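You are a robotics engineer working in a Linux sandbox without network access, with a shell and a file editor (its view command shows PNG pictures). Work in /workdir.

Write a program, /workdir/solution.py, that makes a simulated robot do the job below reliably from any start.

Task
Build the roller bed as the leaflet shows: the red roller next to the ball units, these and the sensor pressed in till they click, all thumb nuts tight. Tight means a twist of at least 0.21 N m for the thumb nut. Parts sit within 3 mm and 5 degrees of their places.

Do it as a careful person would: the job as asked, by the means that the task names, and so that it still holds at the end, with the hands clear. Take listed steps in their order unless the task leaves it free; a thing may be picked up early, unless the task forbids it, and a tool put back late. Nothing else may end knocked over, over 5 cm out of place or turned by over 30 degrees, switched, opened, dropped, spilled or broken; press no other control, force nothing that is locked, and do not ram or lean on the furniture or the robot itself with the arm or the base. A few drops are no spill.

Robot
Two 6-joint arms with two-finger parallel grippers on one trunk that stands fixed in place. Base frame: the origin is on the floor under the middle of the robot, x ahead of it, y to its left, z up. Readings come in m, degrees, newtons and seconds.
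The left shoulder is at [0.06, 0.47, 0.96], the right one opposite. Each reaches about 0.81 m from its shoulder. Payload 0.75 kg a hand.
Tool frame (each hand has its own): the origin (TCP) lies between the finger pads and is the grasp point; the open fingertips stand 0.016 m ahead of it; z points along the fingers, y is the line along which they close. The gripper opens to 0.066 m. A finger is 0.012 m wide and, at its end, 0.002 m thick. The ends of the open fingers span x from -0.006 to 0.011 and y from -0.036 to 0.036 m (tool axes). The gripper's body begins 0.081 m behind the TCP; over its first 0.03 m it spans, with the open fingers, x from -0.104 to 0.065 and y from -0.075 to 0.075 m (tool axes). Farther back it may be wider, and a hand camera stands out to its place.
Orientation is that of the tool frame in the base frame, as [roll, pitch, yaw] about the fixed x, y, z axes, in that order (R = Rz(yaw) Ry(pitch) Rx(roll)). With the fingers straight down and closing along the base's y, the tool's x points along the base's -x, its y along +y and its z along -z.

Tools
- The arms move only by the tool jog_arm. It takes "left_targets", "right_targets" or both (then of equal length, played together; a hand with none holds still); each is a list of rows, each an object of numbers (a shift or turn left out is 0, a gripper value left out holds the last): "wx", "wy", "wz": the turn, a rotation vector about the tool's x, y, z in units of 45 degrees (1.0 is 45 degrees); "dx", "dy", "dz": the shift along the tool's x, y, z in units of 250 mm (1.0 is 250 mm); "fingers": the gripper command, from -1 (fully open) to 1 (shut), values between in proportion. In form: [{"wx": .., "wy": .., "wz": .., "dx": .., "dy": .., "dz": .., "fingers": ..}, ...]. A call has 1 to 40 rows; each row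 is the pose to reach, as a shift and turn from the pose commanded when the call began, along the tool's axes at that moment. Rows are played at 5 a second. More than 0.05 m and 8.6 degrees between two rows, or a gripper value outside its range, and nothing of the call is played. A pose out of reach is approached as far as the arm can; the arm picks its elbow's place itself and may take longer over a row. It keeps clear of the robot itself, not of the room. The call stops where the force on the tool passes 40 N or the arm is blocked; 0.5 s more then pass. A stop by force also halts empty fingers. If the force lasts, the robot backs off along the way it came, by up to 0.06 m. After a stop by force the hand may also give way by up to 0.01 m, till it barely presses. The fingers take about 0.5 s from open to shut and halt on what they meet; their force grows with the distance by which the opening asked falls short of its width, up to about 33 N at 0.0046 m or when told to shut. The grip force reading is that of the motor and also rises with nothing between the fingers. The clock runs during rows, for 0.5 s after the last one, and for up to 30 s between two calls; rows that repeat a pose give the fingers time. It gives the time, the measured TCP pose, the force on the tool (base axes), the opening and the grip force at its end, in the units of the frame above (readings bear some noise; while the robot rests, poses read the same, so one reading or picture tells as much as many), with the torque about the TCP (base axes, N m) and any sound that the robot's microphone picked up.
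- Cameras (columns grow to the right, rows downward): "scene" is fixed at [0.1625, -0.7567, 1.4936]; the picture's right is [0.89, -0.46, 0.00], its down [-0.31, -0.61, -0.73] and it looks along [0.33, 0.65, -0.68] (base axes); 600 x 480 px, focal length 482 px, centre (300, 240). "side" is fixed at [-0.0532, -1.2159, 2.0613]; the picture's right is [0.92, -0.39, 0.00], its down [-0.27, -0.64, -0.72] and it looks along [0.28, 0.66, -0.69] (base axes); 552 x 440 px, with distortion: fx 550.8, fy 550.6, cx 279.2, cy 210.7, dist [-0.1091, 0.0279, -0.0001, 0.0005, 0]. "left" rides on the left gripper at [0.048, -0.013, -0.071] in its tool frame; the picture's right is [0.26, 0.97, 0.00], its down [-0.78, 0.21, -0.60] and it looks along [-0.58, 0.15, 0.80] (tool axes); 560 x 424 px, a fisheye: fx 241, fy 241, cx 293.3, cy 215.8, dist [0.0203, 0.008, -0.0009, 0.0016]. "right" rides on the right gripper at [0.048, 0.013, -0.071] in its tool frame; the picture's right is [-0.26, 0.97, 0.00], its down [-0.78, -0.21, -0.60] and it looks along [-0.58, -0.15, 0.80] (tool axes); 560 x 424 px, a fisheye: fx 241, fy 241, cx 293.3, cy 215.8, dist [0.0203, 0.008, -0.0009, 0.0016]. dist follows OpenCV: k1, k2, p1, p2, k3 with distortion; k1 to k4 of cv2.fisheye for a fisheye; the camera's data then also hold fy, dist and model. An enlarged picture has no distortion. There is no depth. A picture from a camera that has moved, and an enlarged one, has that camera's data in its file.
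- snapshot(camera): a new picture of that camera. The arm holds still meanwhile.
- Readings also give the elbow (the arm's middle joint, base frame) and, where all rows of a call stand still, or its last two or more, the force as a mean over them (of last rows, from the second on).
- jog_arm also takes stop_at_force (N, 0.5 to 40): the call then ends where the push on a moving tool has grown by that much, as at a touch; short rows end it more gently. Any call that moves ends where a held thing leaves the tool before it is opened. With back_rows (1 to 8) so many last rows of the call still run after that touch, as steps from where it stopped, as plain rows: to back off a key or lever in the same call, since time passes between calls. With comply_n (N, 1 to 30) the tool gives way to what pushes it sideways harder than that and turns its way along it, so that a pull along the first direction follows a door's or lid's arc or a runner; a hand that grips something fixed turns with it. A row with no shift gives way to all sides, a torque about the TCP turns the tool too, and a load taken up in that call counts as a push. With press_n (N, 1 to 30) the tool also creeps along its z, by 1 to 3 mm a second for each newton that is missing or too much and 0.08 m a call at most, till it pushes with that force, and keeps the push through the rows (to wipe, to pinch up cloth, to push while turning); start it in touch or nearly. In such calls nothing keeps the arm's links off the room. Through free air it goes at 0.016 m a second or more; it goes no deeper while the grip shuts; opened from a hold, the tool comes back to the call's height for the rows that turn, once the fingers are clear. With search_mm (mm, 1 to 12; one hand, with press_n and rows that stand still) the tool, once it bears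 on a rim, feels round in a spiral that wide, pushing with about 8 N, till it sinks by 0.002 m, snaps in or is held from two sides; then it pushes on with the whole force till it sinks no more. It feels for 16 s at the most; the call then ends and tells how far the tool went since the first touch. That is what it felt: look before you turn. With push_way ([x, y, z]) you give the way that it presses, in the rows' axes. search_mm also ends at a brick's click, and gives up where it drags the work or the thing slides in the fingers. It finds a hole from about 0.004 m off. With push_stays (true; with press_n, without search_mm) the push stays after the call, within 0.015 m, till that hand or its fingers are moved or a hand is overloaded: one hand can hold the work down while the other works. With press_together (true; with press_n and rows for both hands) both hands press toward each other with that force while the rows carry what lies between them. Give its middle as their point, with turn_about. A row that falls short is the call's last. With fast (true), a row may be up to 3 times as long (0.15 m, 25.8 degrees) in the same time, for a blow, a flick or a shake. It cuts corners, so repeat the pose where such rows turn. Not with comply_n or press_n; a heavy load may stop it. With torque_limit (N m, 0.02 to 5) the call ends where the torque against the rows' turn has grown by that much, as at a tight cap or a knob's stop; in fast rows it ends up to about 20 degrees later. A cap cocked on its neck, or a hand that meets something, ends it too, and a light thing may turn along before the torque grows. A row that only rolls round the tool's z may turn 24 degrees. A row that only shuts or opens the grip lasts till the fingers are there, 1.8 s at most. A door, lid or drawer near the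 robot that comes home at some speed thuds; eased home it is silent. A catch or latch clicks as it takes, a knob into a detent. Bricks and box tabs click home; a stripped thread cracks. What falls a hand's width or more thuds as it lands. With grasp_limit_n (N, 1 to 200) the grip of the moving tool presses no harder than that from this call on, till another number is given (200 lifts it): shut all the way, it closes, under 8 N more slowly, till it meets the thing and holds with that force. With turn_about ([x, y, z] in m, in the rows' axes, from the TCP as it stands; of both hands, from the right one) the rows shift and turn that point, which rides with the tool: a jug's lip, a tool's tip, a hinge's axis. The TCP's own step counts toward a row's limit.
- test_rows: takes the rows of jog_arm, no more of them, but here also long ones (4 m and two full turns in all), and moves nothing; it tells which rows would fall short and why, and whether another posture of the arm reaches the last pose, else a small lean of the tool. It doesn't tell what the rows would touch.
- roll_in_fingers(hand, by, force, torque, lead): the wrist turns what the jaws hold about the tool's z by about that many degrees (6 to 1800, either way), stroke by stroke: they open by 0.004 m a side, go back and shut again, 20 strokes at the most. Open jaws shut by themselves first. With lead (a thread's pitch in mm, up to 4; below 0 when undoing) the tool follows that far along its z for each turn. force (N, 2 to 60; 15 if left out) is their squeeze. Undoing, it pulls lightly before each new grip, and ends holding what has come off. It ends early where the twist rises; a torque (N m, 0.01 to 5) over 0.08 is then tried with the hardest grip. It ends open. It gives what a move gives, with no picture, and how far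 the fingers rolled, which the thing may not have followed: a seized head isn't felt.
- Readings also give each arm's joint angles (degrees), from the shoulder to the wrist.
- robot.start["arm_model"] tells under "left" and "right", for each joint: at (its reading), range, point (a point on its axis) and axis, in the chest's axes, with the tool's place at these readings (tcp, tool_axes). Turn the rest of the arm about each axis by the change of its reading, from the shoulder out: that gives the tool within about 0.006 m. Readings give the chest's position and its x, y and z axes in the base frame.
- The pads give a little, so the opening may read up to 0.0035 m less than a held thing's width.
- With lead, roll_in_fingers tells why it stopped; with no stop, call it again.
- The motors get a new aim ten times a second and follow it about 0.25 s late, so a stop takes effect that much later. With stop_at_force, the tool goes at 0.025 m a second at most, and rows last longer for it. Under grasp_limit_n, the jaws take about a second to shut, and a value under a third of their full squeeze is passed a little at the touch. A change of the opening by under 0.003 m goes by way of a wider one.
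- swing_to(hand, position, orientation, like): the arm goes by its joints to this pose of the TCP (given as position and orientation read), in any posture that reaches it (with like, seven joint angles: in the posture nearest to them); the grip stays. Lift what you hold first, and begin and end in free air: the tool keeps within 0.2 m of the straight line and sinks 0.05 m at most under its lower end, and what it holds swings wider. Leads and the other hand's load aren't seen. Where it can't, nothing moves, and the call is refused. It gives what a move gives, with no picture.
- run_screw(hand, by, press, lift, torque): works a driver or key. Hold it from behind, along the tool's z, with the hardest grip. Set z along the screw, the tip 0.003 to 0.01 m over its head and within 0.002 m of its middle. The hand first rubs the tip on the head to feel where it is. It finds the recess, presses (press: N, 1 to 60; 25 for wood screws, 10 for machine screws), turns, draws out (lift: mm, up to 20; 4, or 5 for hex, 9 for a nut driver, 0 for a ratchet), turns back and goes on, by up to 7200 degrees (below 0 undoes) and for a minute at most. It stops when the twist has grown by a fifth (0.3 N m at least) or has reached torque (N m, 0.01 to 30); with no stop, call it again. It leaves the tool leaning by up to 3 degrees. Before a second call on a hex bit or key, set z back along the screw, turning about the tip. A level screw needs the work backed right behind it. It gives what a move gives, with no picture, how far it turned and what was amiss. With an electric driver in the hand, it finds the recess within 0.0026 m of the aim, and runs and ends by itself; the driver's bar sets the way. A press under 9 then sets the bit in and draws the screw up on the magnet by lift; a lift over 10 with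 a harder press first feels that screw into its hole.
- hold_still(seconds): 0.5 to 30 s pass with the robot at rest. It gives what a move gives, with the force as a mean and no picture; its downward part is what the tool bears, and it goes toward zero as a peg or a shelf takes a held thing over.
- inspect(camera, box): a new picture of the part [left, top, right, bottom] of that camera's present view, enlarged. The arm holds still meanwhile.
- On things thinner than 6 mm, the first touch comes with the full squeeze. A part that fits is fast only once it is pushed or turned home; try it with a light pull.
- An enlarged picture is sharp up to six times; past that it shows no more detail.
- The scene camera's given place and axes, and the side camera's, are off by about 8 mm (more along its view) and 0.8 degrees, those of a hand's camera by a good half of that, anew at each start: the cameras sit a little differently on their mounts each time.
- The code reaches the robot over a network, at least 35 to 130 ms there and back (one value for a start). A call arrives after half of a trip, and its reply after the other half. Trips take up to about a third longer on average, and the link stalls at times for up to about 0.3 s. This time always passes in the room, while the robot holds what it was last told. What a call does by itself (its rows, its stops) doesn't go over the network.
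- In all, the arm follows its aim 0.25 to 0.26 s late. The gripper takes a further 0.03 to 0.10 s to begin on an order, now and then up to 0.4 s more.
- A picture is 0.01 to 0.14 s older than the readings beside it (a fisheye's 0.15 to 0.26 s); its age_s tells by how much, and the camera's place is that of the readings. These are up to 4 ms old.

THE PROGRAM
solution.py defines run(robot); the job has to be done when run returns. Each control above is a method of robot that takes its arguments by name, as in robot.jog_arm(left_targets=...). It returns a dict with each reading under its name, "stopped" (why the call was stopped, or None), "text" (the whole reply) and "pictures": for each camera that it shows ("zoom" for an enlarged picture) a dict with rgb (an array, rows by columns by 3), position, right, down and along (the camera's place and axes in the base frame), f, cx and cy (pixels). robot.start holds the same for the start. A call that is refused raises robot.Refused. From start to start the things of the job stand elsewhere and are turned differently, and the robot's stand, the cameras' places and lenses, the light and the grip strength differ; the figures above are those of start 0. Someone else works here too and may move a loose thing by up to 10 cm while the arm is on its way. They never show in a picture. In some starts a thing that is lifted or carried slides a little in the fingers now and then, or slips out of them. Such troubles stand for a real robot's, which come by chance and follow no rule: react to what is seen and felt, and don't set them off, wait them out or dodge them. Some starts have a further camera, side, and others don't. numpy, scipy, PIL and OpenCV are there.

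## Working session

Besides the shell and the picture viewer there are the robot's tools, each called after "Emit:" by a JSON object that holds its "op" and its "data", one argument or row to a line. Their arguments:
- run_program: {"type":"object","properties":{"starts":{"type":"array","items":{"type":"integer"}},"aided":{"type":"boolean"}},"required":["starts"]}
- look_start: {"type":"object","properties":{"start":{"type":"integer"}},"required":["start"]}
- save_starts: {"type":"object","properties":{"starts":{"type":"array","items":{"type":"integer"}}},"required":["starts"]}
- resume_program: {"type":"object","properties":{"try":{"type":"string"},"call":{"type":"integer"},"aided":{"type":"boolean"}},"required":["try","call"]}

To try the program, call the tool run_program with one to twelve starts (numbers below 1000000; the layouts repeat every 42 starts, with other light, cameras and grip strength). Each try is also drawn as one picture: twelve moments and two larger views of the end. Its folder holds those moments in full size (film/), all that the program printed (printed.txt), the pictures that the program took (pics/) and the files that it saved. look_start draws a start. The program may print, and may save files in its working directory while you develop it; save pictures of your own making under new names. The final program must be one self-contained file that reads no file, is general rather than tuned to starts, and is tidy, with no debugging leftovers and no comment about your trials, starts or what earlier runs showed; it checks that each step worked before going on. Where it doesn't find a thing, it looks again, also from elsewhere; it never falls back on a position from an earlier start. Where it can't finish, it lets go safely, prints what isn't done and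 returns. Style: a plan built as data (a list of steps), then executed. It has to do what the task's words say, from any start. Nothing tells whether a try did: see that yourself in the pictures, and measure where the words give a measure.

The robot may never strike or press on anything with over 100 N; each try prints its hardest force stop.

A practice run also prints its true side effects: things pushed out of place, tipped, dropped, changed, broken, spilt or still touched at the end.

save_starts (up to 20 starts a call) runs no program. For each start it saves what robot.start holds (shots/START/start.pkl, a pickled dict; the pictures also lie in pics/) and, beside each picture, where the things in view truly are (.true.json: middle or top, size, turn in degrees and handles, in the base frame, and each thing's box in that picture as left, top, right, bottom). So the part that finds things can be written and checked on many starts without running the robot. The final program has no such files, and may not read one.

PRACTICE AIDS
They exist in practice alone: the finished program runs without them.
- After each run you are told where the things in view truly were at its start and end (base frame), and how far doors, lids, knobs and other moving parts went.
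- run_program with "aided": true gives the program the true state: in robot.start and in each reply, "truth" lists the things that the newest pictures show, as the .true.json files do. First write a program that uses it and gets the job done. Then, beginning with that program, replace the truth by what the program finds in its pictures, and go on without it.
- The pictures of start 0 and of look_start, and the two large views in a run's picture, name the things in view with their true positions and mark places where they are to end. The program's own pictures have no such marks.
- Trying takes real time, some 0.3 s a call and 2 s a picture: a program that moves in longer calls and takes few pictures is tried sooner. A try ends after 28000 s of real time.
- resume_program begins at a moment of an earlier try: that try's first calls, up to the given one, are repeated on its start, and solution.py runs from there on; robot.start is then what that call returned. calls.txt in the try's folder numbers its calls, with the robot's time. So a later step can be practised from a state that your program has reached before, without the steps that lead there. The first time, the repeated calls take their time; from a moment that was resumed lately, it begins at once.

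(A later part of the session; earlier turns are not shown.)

Emit:
{"op": "run_program", "data": {
  "starts": [77,52,153,78,47,53,57,60,42,76,73,80]
}}

```text
start 77: the program ran to its end; ended at 3100 s after 1621 calls; force stops 0; side effects: none; picture: runs/036_start77/film.png
truly, at the start (base frame, m): steel roller middle [0.523, 0.407, 0.756], turned 88.0 degrees; steel roller middle [0.429, 0.311, 0.761], turned -99.0 degrees; steel roller middle [0.413, 0.212, 0.761], turned -99.0 degrees; steel roller middle [0.424, 0.085, 0.762], turned 137.0 degrees; brake roller middle [0.343, 0.276, 0.76], turned 81.0 degrees; guide rail middle [0.22, -0.02, 0.747], turned -95.0 degrees; guide rail middle [0.289, 0.032, 0.747], turned -87.0 degrees; ball unit middle [0.522, -0.32, 0.755], turned 8.0 degrees; ball unit middle [0.395, -0.545, 0.752], turned 70.0 degrees; pallet sensor middle [0.42, -0.4, 0.758], turned -90.0 degrees; thumb nut middle [0.29, -0.302, 0.749], turned -105.0 degrees; thumb nut middle [0.363, -0.342, 0.764], turned 131.0 degrees; thumb nut middle [0.3, -0.415, 0.749], turned -158.0 degrees; thumb nut middle [0.292, -0.545, 0.749], turned 150.0 degrees; roller rest middle [0.421, 0.262, 0.745], turned -99.0 degrees; nut board middle [0.385, -0.4, 0.748], turned -90.0 degrees
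truly, at the end (base frame, m): steel roller middle [0.425, -0.008, 0.778], turned 90.0 degrees; steel roller middle [0.424, -0.06, 0.778], turned 90.0 degrees; steel roller middle [0.425, -0.112, 0.778], turned 90.0 degrees; steel roller middle [0.425, 0.044, 0.778], turned -90.0 degrees; brake roller middle [0.426, -0.164, 0.778], turned 90.0 degrees; guide rail middle [0.353, -0.081, 0.792], turned -90.0 degrees; guide rail middle [0.497, -0.08, 0.792], turned -90.0 degrees; ball unit middle [0.461, -0.22, 0.779], turned 12.0 degrees; ball unit middle [0.389, -0.22, 0.779], turned -131.0 degrees; pallet sensor middle [0.425, -0.22, 0.777], turned -60.0 degrees; thumb nut middle [0.353, -0.23, 0.807], turned -124.0 degrees; thumb nut middle [0.497, 0.07, 0.807], turned 51.0 degrees; thumb nut middle [0.497, -0.23, 0.807], turned -175.0 degrees; thumb nut middle [0.353, 0.07, 0.807], turned 46.0 degrees; nut board middle [0.385, -0.4, 0.748], turned -90.0 degrees; roller rest middle [0.421, 0.262, 0.745], turned -99.0 degrees
put on the far guide rail: the fingers do not get round the guide rail
put on the near guide rail: the guide rail is held up
put on the near guide rail: the fingers do not get round the guide rail
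put on the near guide rail: the fingers do not get round the guide rail
put on the near guide rail: the left arm did not get to where it was sent
put on the near guide rail: the fingers do not get round the guide rail
put on the near guide rail: the fingers do not get round the guide rail
put on the near guide rail: the fingers do not get round the guide rail
put on the near guide rail: the fingers do not get round the guide rail
put on the near guide rail: the fingers do not get round the guide rail
tighten the far left thumb nut: the right arm did not get to where it was sent
The roller bed is built.

start 52: the program ran to its end; ended at 3128 s after 1854 calls; force stops 0; side effects: none; picture: runs/036_start52/film.png
truly, at the start (base frame, m): steel roller middle [0.572, 0.468, 0.756], turned -95.0 degrees; steel roller middle [0.526, 0.278, 0.761], turned -85.0 degrees; steel roller middle [0.534, 0.179, 0.761], turned -85.0 degrees; steel roller middle [0.538, 0.129, 0.761], turned -85.0 degrees; brake roller middle [0.53, 0.229, 0.761], turned -85.0 degrees; guide rail middle [0.381, -0.086, 0.747], turned -90.0 degrees; guide rail middle [0.429, -0.062, 0.747], turned -90.0 degrees; ball unit middle [0.607, -0.287, 0.752], turned -10.0 degrees; ball unit middle [0.643, -0.488, 0.76], turned -75.0 degrees; pallet sensor middle [0.627, -0.43, 0.758], turned -75.0 degrees; thumb nut middle [0.393, -0.304, 0.749], turned 171.0 degrees; thumb nut middle [0.589, -0.386, 0.764], turned 114.0 degrees; thumb nut middle [0.504, -0.468, 0.749], turned 179.0 degrees; thumb nut middle [0.405, -0.451, 0.749], turned 111.0 degrees; roller rest middle [0.53, 0.229, 0.745], turned -85.0 degrees
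truly, at the end (base frame, m): steel roller middle [0.575, 0.044, 0.778], turned -90.0 degrees; steel roller middle [0.574, -0.008, 0.778], turned -90.0 degrees; steel roller middle [0.574, -0.06, 0.778], turned -90.0 degrees; steel roller middle [0.575, -0.112, 0.778], turned -90.0 degrees; brake roller middle [0.576, -0.164, 0.778], turned -90.0 degrees; guide rail middle [0.647, -0.08, 0.792], turned -90.0 degrees; guide rail middle [0.503, -0.08, 0.792], turned -90.0 degrees; ball unit middle [0.611, -0.22, 0.779], turned 163.0 degrees; ball unit middle [0.539, -0.22, 0.779], turned -54.0 degrees; pallet sensor middle [0.575, -0.22, 0.777], turned -46.0 degrees; thumb nut middle [0.647, 0.07, 0.807], turned 105.0 degrees; thumb nut middle [0.647, -0.23, 0.807], turned 72.0 degrees; thumb nut middle [0.503, -0.23, 0.807], turned 167.0 degrees; thumb nut middle [0.503, 0.07, 0.807], turned -153.0 degrees; nut board middle [0.594, -0.439, 0.748], turned -75.0 degrees
lay in steel roller 3: stopped in row 5 (left hand): the held thing left the tool; the commanded pose is now the measured one
tighten the far right thumb nut: the right arm did not get to where it was sent
The roller bed is built.

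start 153: the program ran to its end; ended at 1564 s after 818 calls; force stops 1, the hardest at 42 N; side effects: none; picture: runs/036_start153/film.png
truly, at the start (base frame, m): steel roller middle [0.594, 0.463, 0.756], turned -149.0 degrees; steel roller middle [0.553, 0.299, 0.761], turned -86.0 degrees; steel roller middle [0.559, 0.199, 0.761], turned -86.0 degrees; steel roller middle [0.562, 0.149, 0.761], turned -86.0 degrees; brake roller middle [0.556, 0.249, 0.761], turned -86.0 degrees; guide rail middle [0.444, -0.076, 0.747], turned -90.0 degrees; guide rail middle [0.498, -0.058, 0.747], turned -88.0 degrees; ball unit middle [0.659, -0.311, 0.76], turned -76.0 degrees; ball unit middle [0.562, -0.562, 0.755], turned -21.0 degrees; pallet sensor middle [0.673, -0.369, 0.758], turned -76.0 degrees; thumb nut middle [0.53, -0.274, 0.754], turned 1.0 degrees; thumb nut middle [0.606, -0.42, 0.764], turned -161.0 degrees; thumb nut middle [0.469, -0.46, 0.749], turned 49.0 degrees; thumb nut middle [0.624, -0.487, 0.764], turned 23.0 degrees; roller rest middle [0.556, 0.249, 0.745], turned -86.0 degrees; nut board middle [0.639, -0.377, 0.748], turned -76.0 degrees
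truly, at the end (base frame, m): steel roller middle [0.625, 0.044, 0.778], turned -90.0 degrees; steel roller middle [0.626, -0.008, 0.778], turned -90.0 degrees; steel roller middle [0.625, -0.06, 0.778], turned -90.0 degrees; steel roller middle [0.625, -0.112, 0.778], turned -90.0 degrees; brake roller middle [0.624, -0.164, 0.778], turned -90.0 degrees; guide rail middle [0.781, -0.062, 0.747], turned -88.0 degrees; guide rail middle [0.725, -0.085, 0.782], turned -100.0 degrees; ball unit middle [0.661, -0.22, 0.779], turned -70.0 degrees; ball unit middle [0.589, -0.22, 0.779], turned 9.0 degrees; pallet sensor middle [0.625, -0.22, 0.777], turned -61.0 degrees; thumb nut middle [0.53, -0.274, 0.754], turned 1.0 degrees; thumb nut middle [0.606, -0.42, 0.764], turned -161.0 degrees; thumb nut middle [0.469, -0.46, 0.749], turned 49.0 degrees; thumb nut middle [0.624, -0.487, 0.764], turned 23.0 degrees
put on the far guide rail: there is no room to grip the rail
put on the far guide rail: there is no room to grip the rail
put on the far guide rail: there is no room to grip the rail
put on the far guide rail: there is no room to grip the rail
put on the far guide rail: there is no room to grip the rail
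put on the far guide rail: stopped in row 4 (right hand): the held thing left the tool; the commanded pose is now the measured one
put on the far guide rail: stopped in row 4 (right hand): the force on the tool passed its limit at 42 N (the readings are from after the stop); the commanded pose is now the measured one
put on the far guide rail: stopped in row 1 (right hand): the held thing left the tool; the commanded pose is now the measured one
put on the far guide rail: the guide rail has been moved
put on the far guide rail: there is no room to grip the rail
Not done: put on the far guide rail; put on the near guide rail; tighten the far left thumb nut; tighten the far right thumb nut; tighten the near left thumb nut; tighten the near right thumb nut

start 78: the program ran to its end; ended at 2703 s after 1403 calls; force stops 0; side effects: none; picture: runs/036_start78/film.png
truly, at the start (base frame, m): steel roller middle [0.369, 0.341, 0.761], turned -83.0 degrees; steel roller middle [0.376, 0.292, 0.761], turned -83.0 degrees; steel roller middle [0.389, 0.193, 0.761], turned -83.0 degrees; steel roller middle [0.503, 0.054, 0.761], turned 155.0 degrees; brake roller middle [0.382, 0.242, 0.761], turned -83.0 degrees; guide rail middle [0.269, -0.148, 0.747], turned -88.0 degrees; guide rail middle [0.342, -0.089, 0.747], turned -83.0 degrees; ball unit middle [0.432, -0.338, 0.755], turned 171.0 degrees; ball unit middle [0.512, -0.559, 0.76], turned -102.0 degrees; pallet sensor middle [0.525, -0.5, 0.758], turned -102.0 degrees; thumb nut middle [0.362, -0.291, 0.749], turned -115.0 degrees; thumb nut middle [0.47, -0.485, 0.764], turned -53.0 degrees; thumb nut middle [0.372, -0.5, 0.749], turned -91.0 degrees; thumb nut middle [0.313,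 -0.555, 0.749], turned -109.0 degrees; roller rest middle [0.382, 0.242, 0.745], turned -83.0 degrees; nut board middle [0.49, -0.493, 0.748], turned -102.0 degrees
truly, at the end (base frame, m): steel roller middle [0.474, -0.006, 0.778], turned 90.0 degrees; steel roller middle [0.474, -0.11, 0.778], turned -90.0 degrees; steel roller middle [0.476, -0.162, 0.778], turned -90.0 degrees; steel roller middle [0.474, -0.058, 0.778], turned 90.0 degrees; brake roller middle [0.476, -0.214, 0.778], turned -90.0 degrees; guide rail middle [0.547, -0.13, 0.792], turned -90.0 degrees; guide rail middle [0.403, -0.13, 0.792], turned -90.0 degrees; ball unit middle [0.511, -0.27, 0.779], turned -161.0 degrees; ball unit middle [0.439, -0.27, 0.779], turned -65.0 degrees; pallet sensor middle [0.475, -0.27, 0.777], turned -66.0 degrees; thumb nut middle [0.547, 0.02, 0.807], turned -69.0 degrees; thumb nut middle [0.547, -0.28, 0.807], turned -73.0 degrees; thumb nut middle [0.403, 0.02, 0.807], turned -34.0 degrees; thumb nut middle [0.403, -0.28, 0.807], turned -90.0 degrees; nut board middle [0.491, -0.493, 0.748], turned -102.0 degrees; roller rest middle [0.382, 0.243, 0.745], turned -82.0 degrees
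press in the sensor: stopped in row 9 (left hand): the held thing left the tool; the commanded pose is now the measured one
lay in steel roller 2: the steel roller has left the fingers
lay in steel roller 2: the steel roller has been moved
The roller bed is built.

start 47: the program ran to its end; ended at 2206 s after 1089 calls; force stops 0; side effects: none; picture: runs/036_start47/film.png
truly, at the start (base frame, m): steel roller middle [0.507, 0.427, 0.756], turned -50.0 degrees; steel roller middle [0.327, 0.279, 0.761], turned -85.0 degrees; steel roller middle [0.336, 0.18, 0.761], turned -85.0 degrees; steel roller middle [0.34, 0.13, 0.761], turned -85.0 degrees; brake roller middle [0.332, 0.229, 0.761], turned -85.0 degrees; guide rail middle [0.284, -0.168, 0.747], turned -88.0 degrees; guide rail middle [0.353, -0.11, 0.747], turned -87.0 degrees; ball unit middle [0.569, -0.373, 0.755], turned -88.0 degrees; ball unit middle [0.607, -0.458, 0.755], turned -114.0 degrees; pallet sensor middle [0.524, -0.311, 0.753], turned -26.0 degrees; thumb nut middle [0.414, -0.276, 0.754], turned 1.0 degrees; thumb nut middle [0.4, -0.373, 0.764], turned -90.0 degrees; thumb nut middle [0.349, -0.394, 0.749], turned -89.0 degrees; thumb nut middle [0.329, -0.485, 0.749], turned 168.0 degrees; roller rest middle [0.332, 0.229, 0.745], turned -85.0 degrees; nut board middle [0.435, -0.4, 0.748], turned -90.0 degrees
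truly, at the end (base frame, m): steel roller middle [0.475, 0.044, 0.778], turned 90.0 degrees; steel roller middle [0.474, -0.008, 0.778], turned 90.0 degrees; steel roller middle [0.474, -0.06, 0.778], turned 90.0 degrees; steel roller middle [0.475, -0.112, 0.778], turned -90.0 degrees; brake roller middle [0.474, -0.164, 0.778], turned -90.0 degrees; guide rail middle [0.547, -0.08, 0.792], turned -90.0 degrees; guide rail middle [0.403, -0.08, 0.792], turned -90.0 degrees; ball unit middle [0.511, -0.22, 0.779], turned -80.0 degrees; ball unit middle [0.439, -0.22, 0.779], turned -94.0 degrees; pallet sensor middle [0.475, -0.22, 0.777], turned -10.0 degrees; thumb nut middle [0.547, 0.07, 0.807], turned -178.0 degrees; thumb nut middle [0.547, -0.23, 0.807], turned -132.0 degrees; thumb nut middle [0.403, 0.07, 0.807], turned 132.0 degrees; thumb nut middle [0.403, -0.23, 0.807], turned 176.0 degrees; nut board middle [0.435, -0.4, 0.748], turned -90.0 degrees; roller rest middle [0.332, 0.229, 0.745], turned -85.0 degrees
lay in steel roller 1: stopped in row 8 (right hand): the held thing left the tool; the commanded pose is now the measured one
lay in steel roller 4: the steel roller is not under the hand
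The roller bed is built.

start 53: the program ran to its end; ended at 2100 s after 1161 calls; force stops 0; side effects: none; picture: runs/036_start53/film.png
truly, at the start (base frame, m): steel roller middle [0.419, 0.478, 0.758], turned 52.0 degrees; steel roller middle [0.448, 0.375, 0.761], turned -90.0 degrees; steel roller middle [0.621, 0.339, 0.756], turned -53.0 degrees; steel roller middle [0.449, 0.225, 0.761], turned -90.0 degrees; brake roller middle [0.449, 0.325, 0.761], turned -90.0 degrees; guide rail middle [0.306, -0.166, 0.747], turned 83.0 degrees; guide rail middle [0.384, 0.017, 0.747], turned -95.0 degrees; ball unit middle [0.579, -0.207, 0.755], turned 36.0 degrees; ball unit middle [0.505, -0.334, 0.76], turned -81.0 degrees; pallet sensor middle [0.646, -0.374, 0.753], turned -43.0 degrees; thumb nut middle [0.382, -0.215, 0.764], turned 61.0 degrees; thumb nut middle [0.442, -0.222, 0.764], turned 5.0 degrees; thumb nut middle [0.459, -0.364, 0.764], turned -114.0 degrees; thumb nut middle [0.487, -0.439, 0.749], turned -43.0 degrees; nut board middle [0.462, -0.28, 0.748], turned -81.0 degrees; roller rest middle [0.449, 0.325, 0.745], turned -90.0 degrees
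truly, at the end (base frame, m): steel roller middle [0.525, 0.144, 0.778], turned 90.0 degrees; steel roller middle [0.526, 0.092, 0.778], turned -90.0 degrees; steel roller middle [0.524, 0.041, 0.778], turned -90.0 degrees; steel roller middle [0.525, -0.012, 0.778], turned 90.0 degrees; brake roller middle [0.524, -0.064, 0.778], turned 90.0 degrees; guide rail middle [0.597, 0.02, 0.792], turned 90.0 degrees; guide rail middle [0.454, 0.02, 0.792], turned -90.0 degrees; ball unit middle [0.561, -0.12, 0.779], turned 28.0 degrees; ball unit middle [0.489, -0.12, 0.779], turned -74.0 degrees; pallet sensor middle [0.525, -0.12, 0.777], turned -13.0 degrees; thumb nut middle [0.597, -0.13, 0.807], turned -80.0 degrees; thumb nut middle [0.597, 0.17, 0.807], turned 10.0 degrees; thumb nut middle [0.453, 0.17, 0.807], turned -76.0 degrees; thumb nut middle [0.453, -0.13, 0.807], turned -41.0 degrees; roller rest middle [0.449, 0.325, 0.745], turned -90.0 degrees; nut board middle [0.462, -0.28, 0.748], turned -81.0 degrees
The roller bed is built.

start 57: the program ran to its end; ended at 2179 s after 1111 calls; force stops 0; side effects: none; picture: runs/036_start57/film.png
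truly, at the start (base frame, m): steel roller middle [0.359, 0.486, 0.761], turned -79.0 degrees; steel roller middle [0.368, 0.437, 0.761], turned -79.0 degrees; steel roller middle [0.636, 0.317, 0.756], turned -174.0 degrees; steel roller middle [0.397, 0.29, 0.761], turned -79.0 degrees; brake roller middle [0.378, 0.388, 0.761], turned -79.0 degrees; guide rail middle [0.283, -0.111, 0.747], turned 90.0 degrees; guide rail middle [0.338, 0.048, 0.747], turned -95.0 degrees; ball unit middle [0.58, -0.232, 0.755], turned -28.0 degrees; ball unit middle [0.535, -0.403, 0.755], turned -106.0 degrees; pallet sensor middle [0.589, -0.318, 0.753], turned -13.0 degrees; thumb nut middle [0.4, -0.169, 0.764], turned -90.0 degrees; thumb nut middle [0.4, -0.223, 0.764], turned -90.0 degrees; thumb nut middle [0.346, -0.306, 0.749], turned -11.0 degrees; thumb nut middle [0.396, -0.416, 0.749], turned -64.0 degrees; nut board middle [0.435, -0.25, 0.748], turned -90.0 degrees; roller rest middle [0.378, 0.388, 0.745], turned -79.0 degrees
truly, at the end (base frame, m): steel roller middle [0.475, 0.194, 0.778], turned -90.0 degrees; steel roller middle [0.475, 0.142, 0.778], turned -90.0 degrees; steel roller middle [0.476, 0.09, 0.778], turned -90.0 degrees; steel roller middle [0.475, 0.038, 0.778], turned -90.0 degrees; brake roller middle [0.475, -0.014, 0.778], turned 90.0 degrees; guide rail middle [0.547, 0.07, 0.792], turned 90.0 degrees; guide rail middle [0.403, 0.07, 0.792], turned -90.0 degrees; ball unit middle [0.511, -0.07, 0.779], turned -28.0 degrees; ball unit middle [0.439, -0.07, 0.779], turned -91.0 degrees; pallet sensor middle [0.475, -0.07, 0.777], turned 97.0 degrees; thumb nut middle [0.547, 0.22, 0.807], turned -78.0 degrees; thumb nut middle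 [0.547, -0.08, 0.807], turned -53.0 degrees; thumb nut middle [0.403, 0.22, 0.807], turned 29.0 degrees; thumb nut middle [0.403, -0.08, 0.807], turned -70.0 degrees; roller rest middle [0.378, 0.39, 0.745], turned -79.0 degrees; nut board middle [0.435, -0.25, 0.748], turned -90.0 degrees
press in the sensor: the sensor is not under the hand
The roller bed is built.

start 60: the program ran to its end; ended at 2453 s after 1331 calls; force stops 0; side effects: none; picture: runs/036_start60/film.png
truly, at the start (base frame, m): steel roller middle [0.571, 0.549, 0.756], turned -110.0 degrees; steel roller middle [0.544, 0.422, 0.761], turned -90.0 degrees; steel roller middle [0.42, 0.345, 0.756], turned -167.0 degrees; steel roller middle [0.544, 0.272, 0.761], turned -90.0 degrees; brake roller middle [0.544, 0.372, 0.761], turned -90.0 degrees; guide rail middle [0.389, -0.17, 0.747], turned -90.0 degrees; guide rail middle [0.453, 0.017, 0.747], turned -94.0 degrees; ball unit middle [0.532, -0.173, 0.755], turned 36.0 degrees; ball unit middle [0.591, -0.374, 0.76], turned -96.0 degrees; pallet sensor middle [0.598, -0.314, 0.758], turned -96.0 degrees; thumb nut middle [0.491, -0.199, 0.749], turned -25.0 degrees; thumb nut middle [0.414, -0.324, 0.749], turned 140.0 degrees; thumb nut middle [0.484, -0.397, 0.764], turned -36.0 degrees; thumb nut middle [0.411, -0.412, 0.749], turned -18.0 degrees; roller rest middle [0.544, 0.372, 0.745], turned -90.0 degrees; nut board middle [0.563, -0.311, 0.748], turned -96.0 degrees
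truly, at the end (base frame, m): steel roller middle [0.574, 0.144, 0.778], turned -90.0 degrees; steel roller middle [0.574, 0.092, 0.778], turned 90.0 degrees; steel roller middle [0.576, 0.04, 0.778], turned 90.0 degrees; steel roller middle [0.576, -0.012, 0.778], turned -90.0 degrees; brake roller middle [0.575, -0.064, 0.778], turned 90.0 degrees; guide rail middle [0.647, 0.02, 0.792], turned -90.0 degrees; guide rail middle [0.503, 0.02, 0.792], turned -90.0 degrees; ball unit middle [0.611, -0.12, 0.779], turned -25.0 degrees; ball unit middle [0.539, -0.12, 0.779], turned -81.0 degrees; pallet sensor middle [0.575, -0.12, 0.777], turned -58.0 degrees; thumb nut middle [0.647, 0.17, 0.807], turned 77.0 degrees; thumb nut middle [0.647, -0.13, 0.807], turned 18.0 degrees; thumb nut middle [0.503, 0.17, 0.807], turned -21.0 degrees; thumb nut middle [0.503, -0.13, 0.807], turned -47.0 degrees; roller rest middle [0.544, 0.372, 0.745], turned -90.0 degrees; nut board middle [0.563, -0.311, 0.748], turned -96.0 degrees
The roller bed is built.

start 42: the program ran to its end; ended at 2415 s after 1338 calls; force stops 0; side effects: none; picture: runs/036_start42/film.png
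truly, at the start (base frame, m): steel roller middle [0.46, 0.42, 0.761], turned -75.0 degrees; steel roller middle [0.473, 0.372, 0.761], turned -75.0 degrees; steel roller middle [0.498, 0.275, 0.761], turned -75.0 degrees; steel roller middle [0.678, 0.194, 0.756], turned 52.0 degrees; brake roller middle [0.485, 0.323, 0.761], turned -75.0 degrees; guide rail middle [0.385, -0.053, 0.747], turned -94.0 degrees; guide rail middle [0.457, -0.044, 0.747], turned -93.0 degrees; ball unit middle [0.617, -0.34, 0.76], turned -90.0 degrees; ball unit middle [0.616, -0.46, 0.76], turned -90.0 degrees; pallet sensor middle [0.616, -0.4, 0.758], turned -90.0 degrees; thumb nut middle [0.436, -0.266, 0.749], turned 23.0 degrees; thumb nut middle [0.562, -0.362, 0.764], turned -6.0 degrees; thumb nut middle [0.404, -0.34, 0.749], turned -97.0 degrees; thumb nut middle [0.462, -0.502, 0.749], turned 39.0 degrees; nut board middle [0.581, -0.399, 0.748], turned -90.0 degrees; roller rest middle [0.485, 0.323, 0.745], turned -75.0 degrees
truly, at the end (base frame, m): steel roller middle [0.576, 0.094, 0.778], turned 90.0 degrees; steel roller middle [0.575, 0.042, 0.778], turned 90.0 degrees; steel roller middle [0.574, -0.01, 0.778], turned 90.0 degrees; steel roller middle [0.575, -0.062, 0.778], turned 90.0 degrees; brake roller middle [0.574, -0.114, 0.778], turned -90.0 degrees; guide rail middle [0.648, -0.029, 0.792], turned -90.0 degrees; guide rail middle [0.503, -0.03, 0.792], turned -90.0 degrees; ball unit middle [0.611, -0.17, 0.779], turned -83.0 degrees; ball unit middle [0.539, -0.17, 0.779], turned -61.0 degrees; pallet sensor middle [0.575, -0.17, 0.777], turned -68.0 degrees; thumb nut middle [0.647, 0.12, 0.807], turned 73.0 degrees; thumb nut middle [0.647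, -0.18, 0.807], turned 27.0 degrees; thumb nut middle [0.503, 0.12, 0.807], turned 154.0 degrees; thumb nut middle [0.503, -0.18, 0.807], turned 49.0 degrees; roller rest middle [0.485, 0.325, 0.745], turned -75.0 degrees; nut board middle [0.581, -0.399, 0.748], turned -90.0 degrees
The roller bed is built.

start 76: the program ran to its end; ended at 2245 s after 1234 calls; force stops 0; side effects: none; picture: runs/036_start76/film.png
truly, at the start (base frame, m): steel roller middle [0.396, 0.508, 0.756], turned 163.0 degrees; steel roller middle [0.612, 0.387, 0.761], turned -114.0 degrees; steel roller middle [0.571, 0.296, 0.761], turned -114.0 degrees; steel roller middle [0.55, 0.25, 0.761], turned -114.0 degrees; brake roller middle [0.591, 0.341, 0.761], turned -114.0 degrees; guide rail middle [0.315, 0.18, 0.747], turned -99.0 degrees; guide rail middle [0.411, 0.025, 0.747], turned -90.0 degrees; ball unit middle [0.633, -0.305, 0.752], turned 27.0 degrees; ball unit middle [0.677, -0.446, 0.755], turned 141.0 degrees; pallet sensor middle [0.576, -0.413, 0.753], turned -102.0 degrees; thumb nut middle [0.385, -0.245, 0.749], turned -7.0 degrees; thumb nut middle [0.501, -0.243, 0.764], turned -109.0 degrees; thumb nut middle [0.42, -0.443, 0.749], turned 34.0 degrees; thumb nut middle [0.473, -0.463, 0.749], turned 124.0 degrees; nut board middle [0.525, -0.28, 0.748], turned -109.0 degrees; roller rest middle [0.591, 0.341, 0.745], turned -114.0 degrees
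truly, at the end (base frame, m): steel roller middle [0.525, 0.144, 0.778], turned 90.0 degrees; steel roller middle [0.524, 0.092, 0.778], turned -90.0 degrees; steel roller middle [0.526, 0.04, 0.778], turned -90.0 degrees; steel roller middle [0.526, -0.012, 0.778], turned -90.0 degrees; brake roller middle [0.525, -0.064, 0.778], turned -90.0 degrees; guide rail middle [0.597, 0.02, 0.792], turned -90.0 degrees; guide rail middle [0.453, 0.021, 0.792], turned -90.0 degrees; ball unit middle [0.561, -0.12, 0.779], turned 146.0 degrees; ball unit middle [0.489, -0.12, 0.779], turned 164.0 degrees; pallet sensor middle [0.525, -0.12, 0.777], turned -70.0 degrees; thumb nut middle [0.597, -0.13, 0.807], turned -152.0 degrees; thumb nut middle [0.597, 0.17, 0.807], turned -82.0 degrees; thumb nut middle [0.453, 0.17, 0.807], turned 79.0 degrees; thumb nut middle [0.453, -0.13, 0.807], turned 108.0 degrees; nut board middle [0.525, -0.28, 0.748], turned -109.0 degrees; roller rest middle [0.591, 0.341, 0.745], turned -114.0 degrees
The roller bed is built.

start 73: the program ran to its end; ended at 2360 s after 1152 calls; force stops 0; side effects: none; picture: runs/036_start73/film.png
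truly, at the start (base frame, m): steel roller middle [0.631, 0.355, 0.756], turned 128.0 degrees; steel roller middle [0.394, 0.298, 0.761], turned -84.0 degrees; steel roller middle [0.405, 0.199, 0.761], turned -84.0 degrees; steel roller middle [0.446, 0.124, 0.76], turned -105.0 degrees; brake roller middle [0.4, 0.248, 0.761], turned -84.0 degrees; guide rail middle [0.274, 0.068, 0.747], turned 83.0 degrees; guide rail middle [0.361, -0.125, 0.747], turned -93.0 degrees; ball unit middle [0.421, -0.271, 0.755], turned -105.0 degrees; ball unit middle [0.542, -0.475, 0.76], turned -90.0 degrees; pallet sensor middle [0.541, -0.415, 0.758], turned -90.0 degrees; thumb nut middle [0.351, -0.34, 0.749], turned -163.0 degrees; thumb nut middle [0.417, -0.393, 0.749], turned 26.0 degrees; thumb nut middle [0.299, -0.462, 0.749], turned -152.0 degrees; thumb nut middle [0.47, -0.506, 0.764], turned 129.0 degrees; nut board middle [0.506, -0.415, 0.748], turned -90.0 degrees; roller rest middle [0.4, 0.248, 0.745], turned -84.0 degrees
truly, at the end (base frame, m): steel roller middle [0.476, 0.044, 0.778], turned 90.0 degrees; steel roller middle [0.475, -0.008, 0.778], turned 90.0 degrees; steel roller middle [0.474, -0.06, 0.778], turned 90.0 degrees; steel roller middle [0.476, -0.112, 0.778], turned -90.0 degrees; brake roller middle [0.475, -0.164, 0.778], turned -90.0 degrees; guide rail middle [0.547, -0.08, 0.792], turned 90.0 degrees; guide rail middle [0.403, -0.081, 0.792], turned -90.0 degrees; ball unit middle [0.511, -0.22, 0.779], turned -8.0 degrees; ball unit middle [0.439, -0.22, 0.779], turned -69.0 degrees; pallet sensor middle [0.475, -0.22, 0.777], turned -68.0 degrees; thumb nut middle [0.547, 0.07, 0.807], turned 13.0 degrees; thumb nut middle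 [0.547, -0.23, 0.807], turned 21.0 degrees; thumb nut middle [0.403, 0.07, 0.807], turned 63.0 degrees; thumb nut middle [0.403, -0.23, 0.807], turned 127.0 degrees; nut board middle [0.506, -0.415, 0.748], turned -90.0 degrees; roller rest middle [0.4, 0.248, 0.745], turned -84.0 degrees
lay in steel roller 1: stopped in row 8 (left hand): the held thing left the tool; the commanded pose is now the measured one
The roller bed is built.

start 80: the program ran to its end; ended at 2649 s after 1426 calls; force stops 0; side effects: none; picture: runs/036_start80/film.png
truly, at the start (base frame, m): steel roller middle [0.641, 0.451, 0.756], turned -123.0 degrees; steel roller middle [0.599, 0.341, 0.761], turned -72.0 degrees; steel roller middle [0.425, 0.236, 0.756], turned -2.0 degrees; steel roller middle [0.645, 0.198, 0.761], turned -72.0 degrees; brake roller middle [0.614, 0.293, 0.761], turned -72.0 degrees; guide rail middle [0.369, -0.141, 0.747], turned -92.0 degrees; guide rail middle [0.443, -0.053, 0.747], turned -88.0 degrees; ball unit middle [0.648, -0.292, 0.755], turned 175.0 degrees; ball unit middle [0.682, -0.491, 0.755], turned -59.0 degrees; pallet sensor middle [0.57, -0.35, 0.758], turned -90.0 degrees; thumb nut middle [0.502, -0.22, 0.749], turned 81.0 degrees; thumb nut middle [0.418, -0.344, 0.749], turned 50.0 degrees; thumb nut middle [0.415, -0.392, 0.749], turned 151.0 degrees; thumb nut middle [0.453, -0.437, 0.752], turned -160.0 degrees; nut board middle [0.535, -0.35, 0.748], turned -90.0 degrees; roller rest middle [0.614, 0.293, 0.745], turned -72.0 degrees
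truly, at the end (base frame, m): steel roller middle [0.576, 0.094, 0.778], turned -90.0 degrees; steel roller middle [0.575, 0.042, 0.778], turned -90.0 degrees; steel roller middle [0.575, -0.01, 0.778], turned -90.0 degrees; steel roller middle [0.575, -0.062, 0.778], turned -90.0 degrees; brake roller middle [0.575, -0.114, 0.778], turned -90.0 degrees; guide rail middle [0.647, -0.03, 0.792], turned -90.0 degrees; guide rail middle [0.503, -0.03, 0.792], turned -90.0 degrees; ball unit middle [0.611, -0.17, 0.779], turned -178.0 degrees; ball unit middle [0.539, -0.17, 0.779], turned -38.0 degrees; pallet sensor middle [0.575, -0.17, 0.777], turned -76.0 degrees; thumb nut middle [0.647, 0.12, 0.807], turned 88.0 degrees; thumb nut middle [0.647, -0.18, 0.807], turned 152.0 degrees; thumb nut middle [0.503, 0.12, 0.807], turned -121.0 degrees; thumb nut middle [0.503, -0.18, 0.807], turned 114.0 degrees; nut board middle [0.535, -0.35, 0.748], turned -90.0 degrees
tighten the far right thumb nut: the thumb nut is not under the hand
The roller bed is built.
```

```bash
cd /workdir && cp solution.py tmp/final036.py && cp -r src tmp/src036 && ls runs/036_start153/film runs/036_start77/film; ls runs/036_start153/pics | grep png | tail -130 | tr '\n' ' '
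```

```text
runs/036_start153/film:
00_0s.png
01_47s.png
02_106s.png
03_179s.png
04_248s.png
05_348s.png
06_542s.png
07_752s.png
08_934s.png
09_1096s.png
10_1361s.png
11_1564s.png

runs/036_start77/film:
00_0s.png
01_62s.png
02_121s.png
03_289s.png
04_456s.png
05_711s.png
06_990s.png
07_1224s.png
08_1519s.png
09_2073s.png
10_2551s.png
11_3100s.png
522_right.png 524_zoom.png 525_right.png 527_zoom.png 528_right.png 531_zoom.png 532_right.png 535_zoom.png 536_zoom.png 545_zoom.png 546_zoom.png 550_left.png 551_zoom.png 552_right.png 553_zoom.png 571_zoom.png 573_zoom.png 575_zoom.png 576_right.png 578_right.png 579_zoom.png 581_right.png 582_zoom.png 584_right.png 585_zoom.png 587_right.png 588_zoom.png 590_right.png 591_zoom.png 593_zoom.png 594_right.png 598_zoom.png 599_zoom.png 606_zoom.png 607_zoom.png 615_zoom.png 616_right.png 619_zoom.png 620_zoom.png 632_zoom.png 633_zoom.png 641_zoom.png 642_right.png 645_zoom.png 646_zoom.png 656_zoom.png 657_zoom.png 661_left.png 662_zoom.png 663_right.png 664_zoom.png 682_left.png 683_zoom.png 684_right.png 685_zoom.png 718_zoom.png 720_zoom.png 721_right.png 723_right.png 724_zoom.png 726_right.png 727_zoom.png 729_right.png 730_zoom.png 732_right.png 733_zoom.png 735_right.png 736_zoom.png 738_zoom.png 739_right.png 743_zoom.png 744_zoom.png 753_zoom.png 754_zoom.png 758_left.png 759_zoom.png 760_right.png 761_zoom.png 783_zoom.png 785_zoom.png 786_right.png 789_right.png 790_zoom.png 792_right.png 793_zoom.png 795_right.png 796_zoom.png 798_right.png 799_zoom.png 801_right.png 802_zoom.png 804_zoom.png 806_zoom.png 807_right.png 808_zoom.png 810_zoom.png 813_zoom.png 815_zoom.png 818_zoom.png 820_zoom.png 824_zoom.png 826_zoom.png 828_zoom.png 830_zoom.png 832_zoom.png 834_zoom.png 836_zoom.png 839_zoom.png 841_zoom.png 843_zoom.png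 845_zoom.png 847_zoom.png 849_zoom.png 851_zoom.png 854_right.png 855_zoom.png 857_right.png 858_zoom.png 860_right.png 861_zoom.png 863_right.png 864_zoom.png 866_right.png 867_zoom.png 869_right.png 870_zoom.png 872_right.png 873_zoom.png 875_zoom.png 876_right.png 
```

View /workdir/runs/036_start153/film.png

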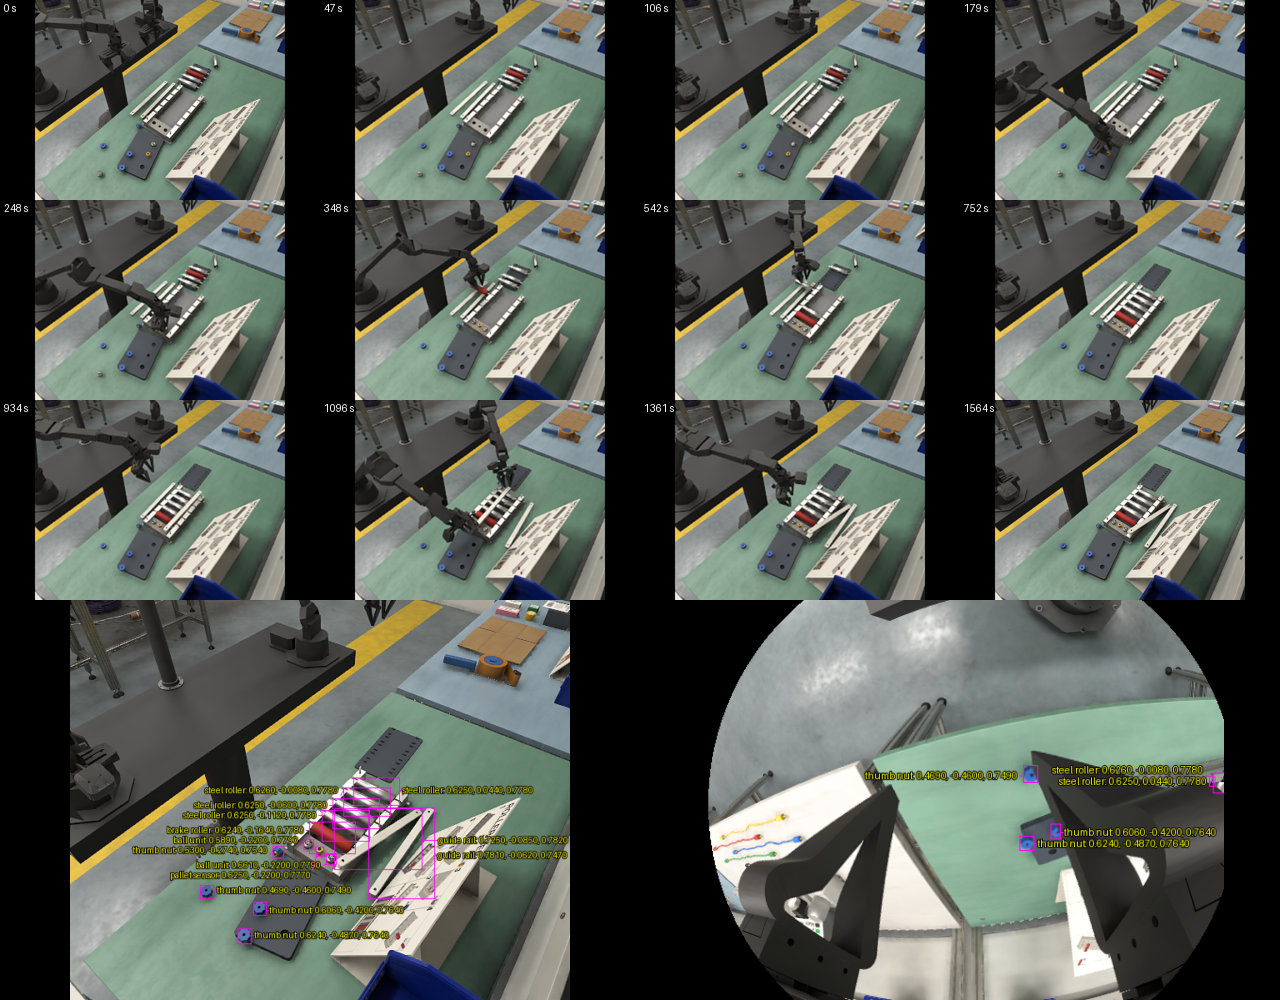

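```bash
cd /workdir && cat mont.py exp/x1.py; ls runs/036_start153/pics | grep png | awk -F_ '$1>425 && $1<535' | tr '\n' ' '; cat > pm.py <<'E'
"""pm.py out cols size run n,n,n : a clean run's pictures"""
import sys,glob,cv2,numpy as np
out,cols,size,run=sys.argv[1],int(sys.argv[2]),int(sys.argv[3]),sys.argv[4];ims=[]
for n in sys.argv[5].split(','):
    f=glob.glob(f'runs/{run}/pics/{int(n):03d}_*.png')[0];im=cv2.imread(f);k=size/max(im.shape[:2]);im=cv2.resize(im,None,fx=k,fy=k,interpolation=cv2.INTER_AREA)
    c=np.zeros((size,size,3),np.uint8);c[:im.shape[0],:im.shape[1]]=im[:size,:size];cv2.putText(c,f.split('/')[-1][:-4],(3,14),0,0.5,(0,255,255));ims.append(c)
while len(ims)%cols: ims.append(0*ims[0])
cv2.imwrite(out,np.vstack([np.hstack(ims[i:i+cols]) for i in range(0,len(ims),cols)]))
E
awk '$2>750 && $2<1120' runs/036_start153/calls.txt | awk '{printf "%s:%s%s ", $1,$2,substr($4,1,2)}'
```

```text
import sys, numpy as np
from PIL import Image, ImageDraw
def mont(files, out, cols=2, scale=1.0, label=True):
    ims=[Image.open(f).convert('RGB') if isinstance(f,str) else Image.fromarray(f) for f in files]
    ims=[i.resize((int(i.width*scale),int(i.height*scale)),Image.LANCZOS) for i in ims]
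    w=max(i.width for i in ims);h=max(i.height for i in ims)
    rows=(len(ims)+cols-1)//cols
    M=Image.new('RGB',(w*cols,h*rows))
    for k,i in enumerate(ims):
        M.paste(i,((k%cols)*w,(k//cols)*h))
        if label and isinstance(files[k],str): ImageDraw.Draw(M).text(((k%cols)*w+3,(k//cols)*h+3),'/'.join(files[k].split('/')[-3:]),fill=(255,255,0))
    M.save(out)
if __name__=='__main__':
    mont(sys.argv[4:], sys.argv[1], int(sys.argv[2]), float(sys.argv[3]))
_confirm=Fitter.confirm
Fitter.tighten=lambda s,nut,seat:None
Fitter.confirm=lambda s,t,seat: s.build_in(t,seat) if t.kind is NUT else _confirm(s,t,seat)
427_left.png 428_zoom.png 442_left.png 443_zoom.png 447_zoom.png 448_right.png 451_zoom.png 452_zoom.png 461_zoom.png 462_zoom.png 471_zoom.png 472_right.png 475_zoom.png 476_zoom.png 487_zoom.png 488_zoom.png 496_zoom.png 497_right.png 499_zoom.png 500_right.png 502_right.png 503_zoom.png 505_right.png 506_zoom.png 508_right.png 509_zoom.png 512_right.png 513_zoom.png 515_right.png 516_zoom.png 518_zoom.png 519_right.png 521_zoom.png 522_right.png 524_zoom.png 525_right.png 527_zoom.png 528_right.png 531_zoom.png 532_right.png 399:752.2jo 400:756.7jo 401:756.8in 402:757.0sn 403:767.3jo 404:771.5jo 405:771.5in 406:771.6in 407:773.9jo 408:775.2jo 409:777.0jo 410:778.4jo 411:779.7jo 412:781.1jo 413:782.9jo 414:784.4jo 415:784.5in 416:784.6in 417:786.7jo 418:790.6jo 419:793.8jo 420:795.6jo 421:797.7jo 422:802.9jo 423:806.9jo 424:806.9in 425:807.2sn 426:815.5jo 427:821.6jo 428:821.7in 429:821.8in 430:823.9jo 431:825.8jo 432:827.2jo 433:828.5jo 434:829.9jo 435:831.3jo 436:832.6jo 437:834.5jo 438:836.1jo 439:836.1in 440:836.3in 441:837.8jo 442:840.0jo 443:843.6jo 444:845.4jo 445:847.5jo 446:852.9jo 447:859.3jo 448:859.3in 449:859.7sn 450:871.3jo 451:871.4in 452:871.7sn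 453:874.0jo 454:874.0sn 455:874.2in 456:876.1jo 457:876.1sn 458:876.3in 459:878.4jo 460:878.4sn 461:878.5in 462:880.8jo 463:880.9sn 464:881.0in 465:883.1jo 466:883.1sn 467:883.3in 468:885.9jo 469:886.0in 470:886.3sn 471:898.1jo 472:898.2in 473:898.5sn 474:910.3jo 475:910.3in 476:910.7sn 477:922.4jo 478:922.4in 479:922.7sn 480:934.1jo 481:934.2in 482:934.5sn 483:949.0jo 484:955.2jo 485:955.2in 486:955.3in 487:957.2jo 488:959.1jo 489:960.5jo 490:961.9jo 491:963.2jo 492:964.7jo 493:966.5jo 494:968.0jo 495:968.1in 496:968.2in 497:969.6jo 498:971.3jo 499:973.1jo 500:973.1sn 501:973.2in 502:973.3sn 503:973.4in 504:975.1jo 505:976.4jo 506:977.8jo 507:979.2jo 508:980.5jo 509:981.9jo 510:983.4jo 511:984.7jo 512:986.6jo 513:987.9jo 514:989.7jo 515:991.9jo 516:992.6sw 517:998.0jo 518:998.8sw 519:1005.2jo 520:1005.2in 521:1007.7jo 522:1007.7in 523:1012.1jo 524:1012.2in 525:1013.2sn 526:1015.8jo 527:1015.9sn 528:1016.0in 529:1017.9jo 530:1017.9sn 531:1018.1in 532:1020.2jo 533:1020.2sn 534:1020.4in 535:1022.6jo 536:1022.7sn 537:1022.8in 538:1025.0jo 539:1025.1sn 540:1025.2in 541:1028.1jo 542:1028.2in 543:1028.4sn 544:1041.4jo 545:1045.4jo 546:1045.5in 547:1045.6in 548:1047.6jo 549:1049.4jo 550:1050.8jo 551:1052.1jo 552:1053.9jo 553:1055.5jo 554:1055.5in 555:1055.6in 556:1057.7jo 557:1060.8jo 558:1064.0jo 559:1065.8jo 560:1068.0jo 561:1073.1jo 562:1076.9jo 563:1077.0in 564:1077.3sn 565:1085.3jo 566:1091.5jo 567:1091.5in 568:1091.7in 569:1093.8jo 570:1095.1jo 571:1096.5jo 572:1098.5jo 573:1099.8jo 574:1101.2jo 575:1102.6jo 576:1103.9jo 577:1105.7jo 578:1107.5jo 579:1107.5in 580:1107.6in 581:1109.1jo 582:1111.2jo 583:1115.0jo 584:1116.8jo 585:1119.0jo 
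```

```bash
cd /workdir && python3 pm.py tmp/a.png 4 330 036_start153 471,496,499,531,545,546,551,553,571,615,641,656,657,683,685,718
```

```text
(no output)
```

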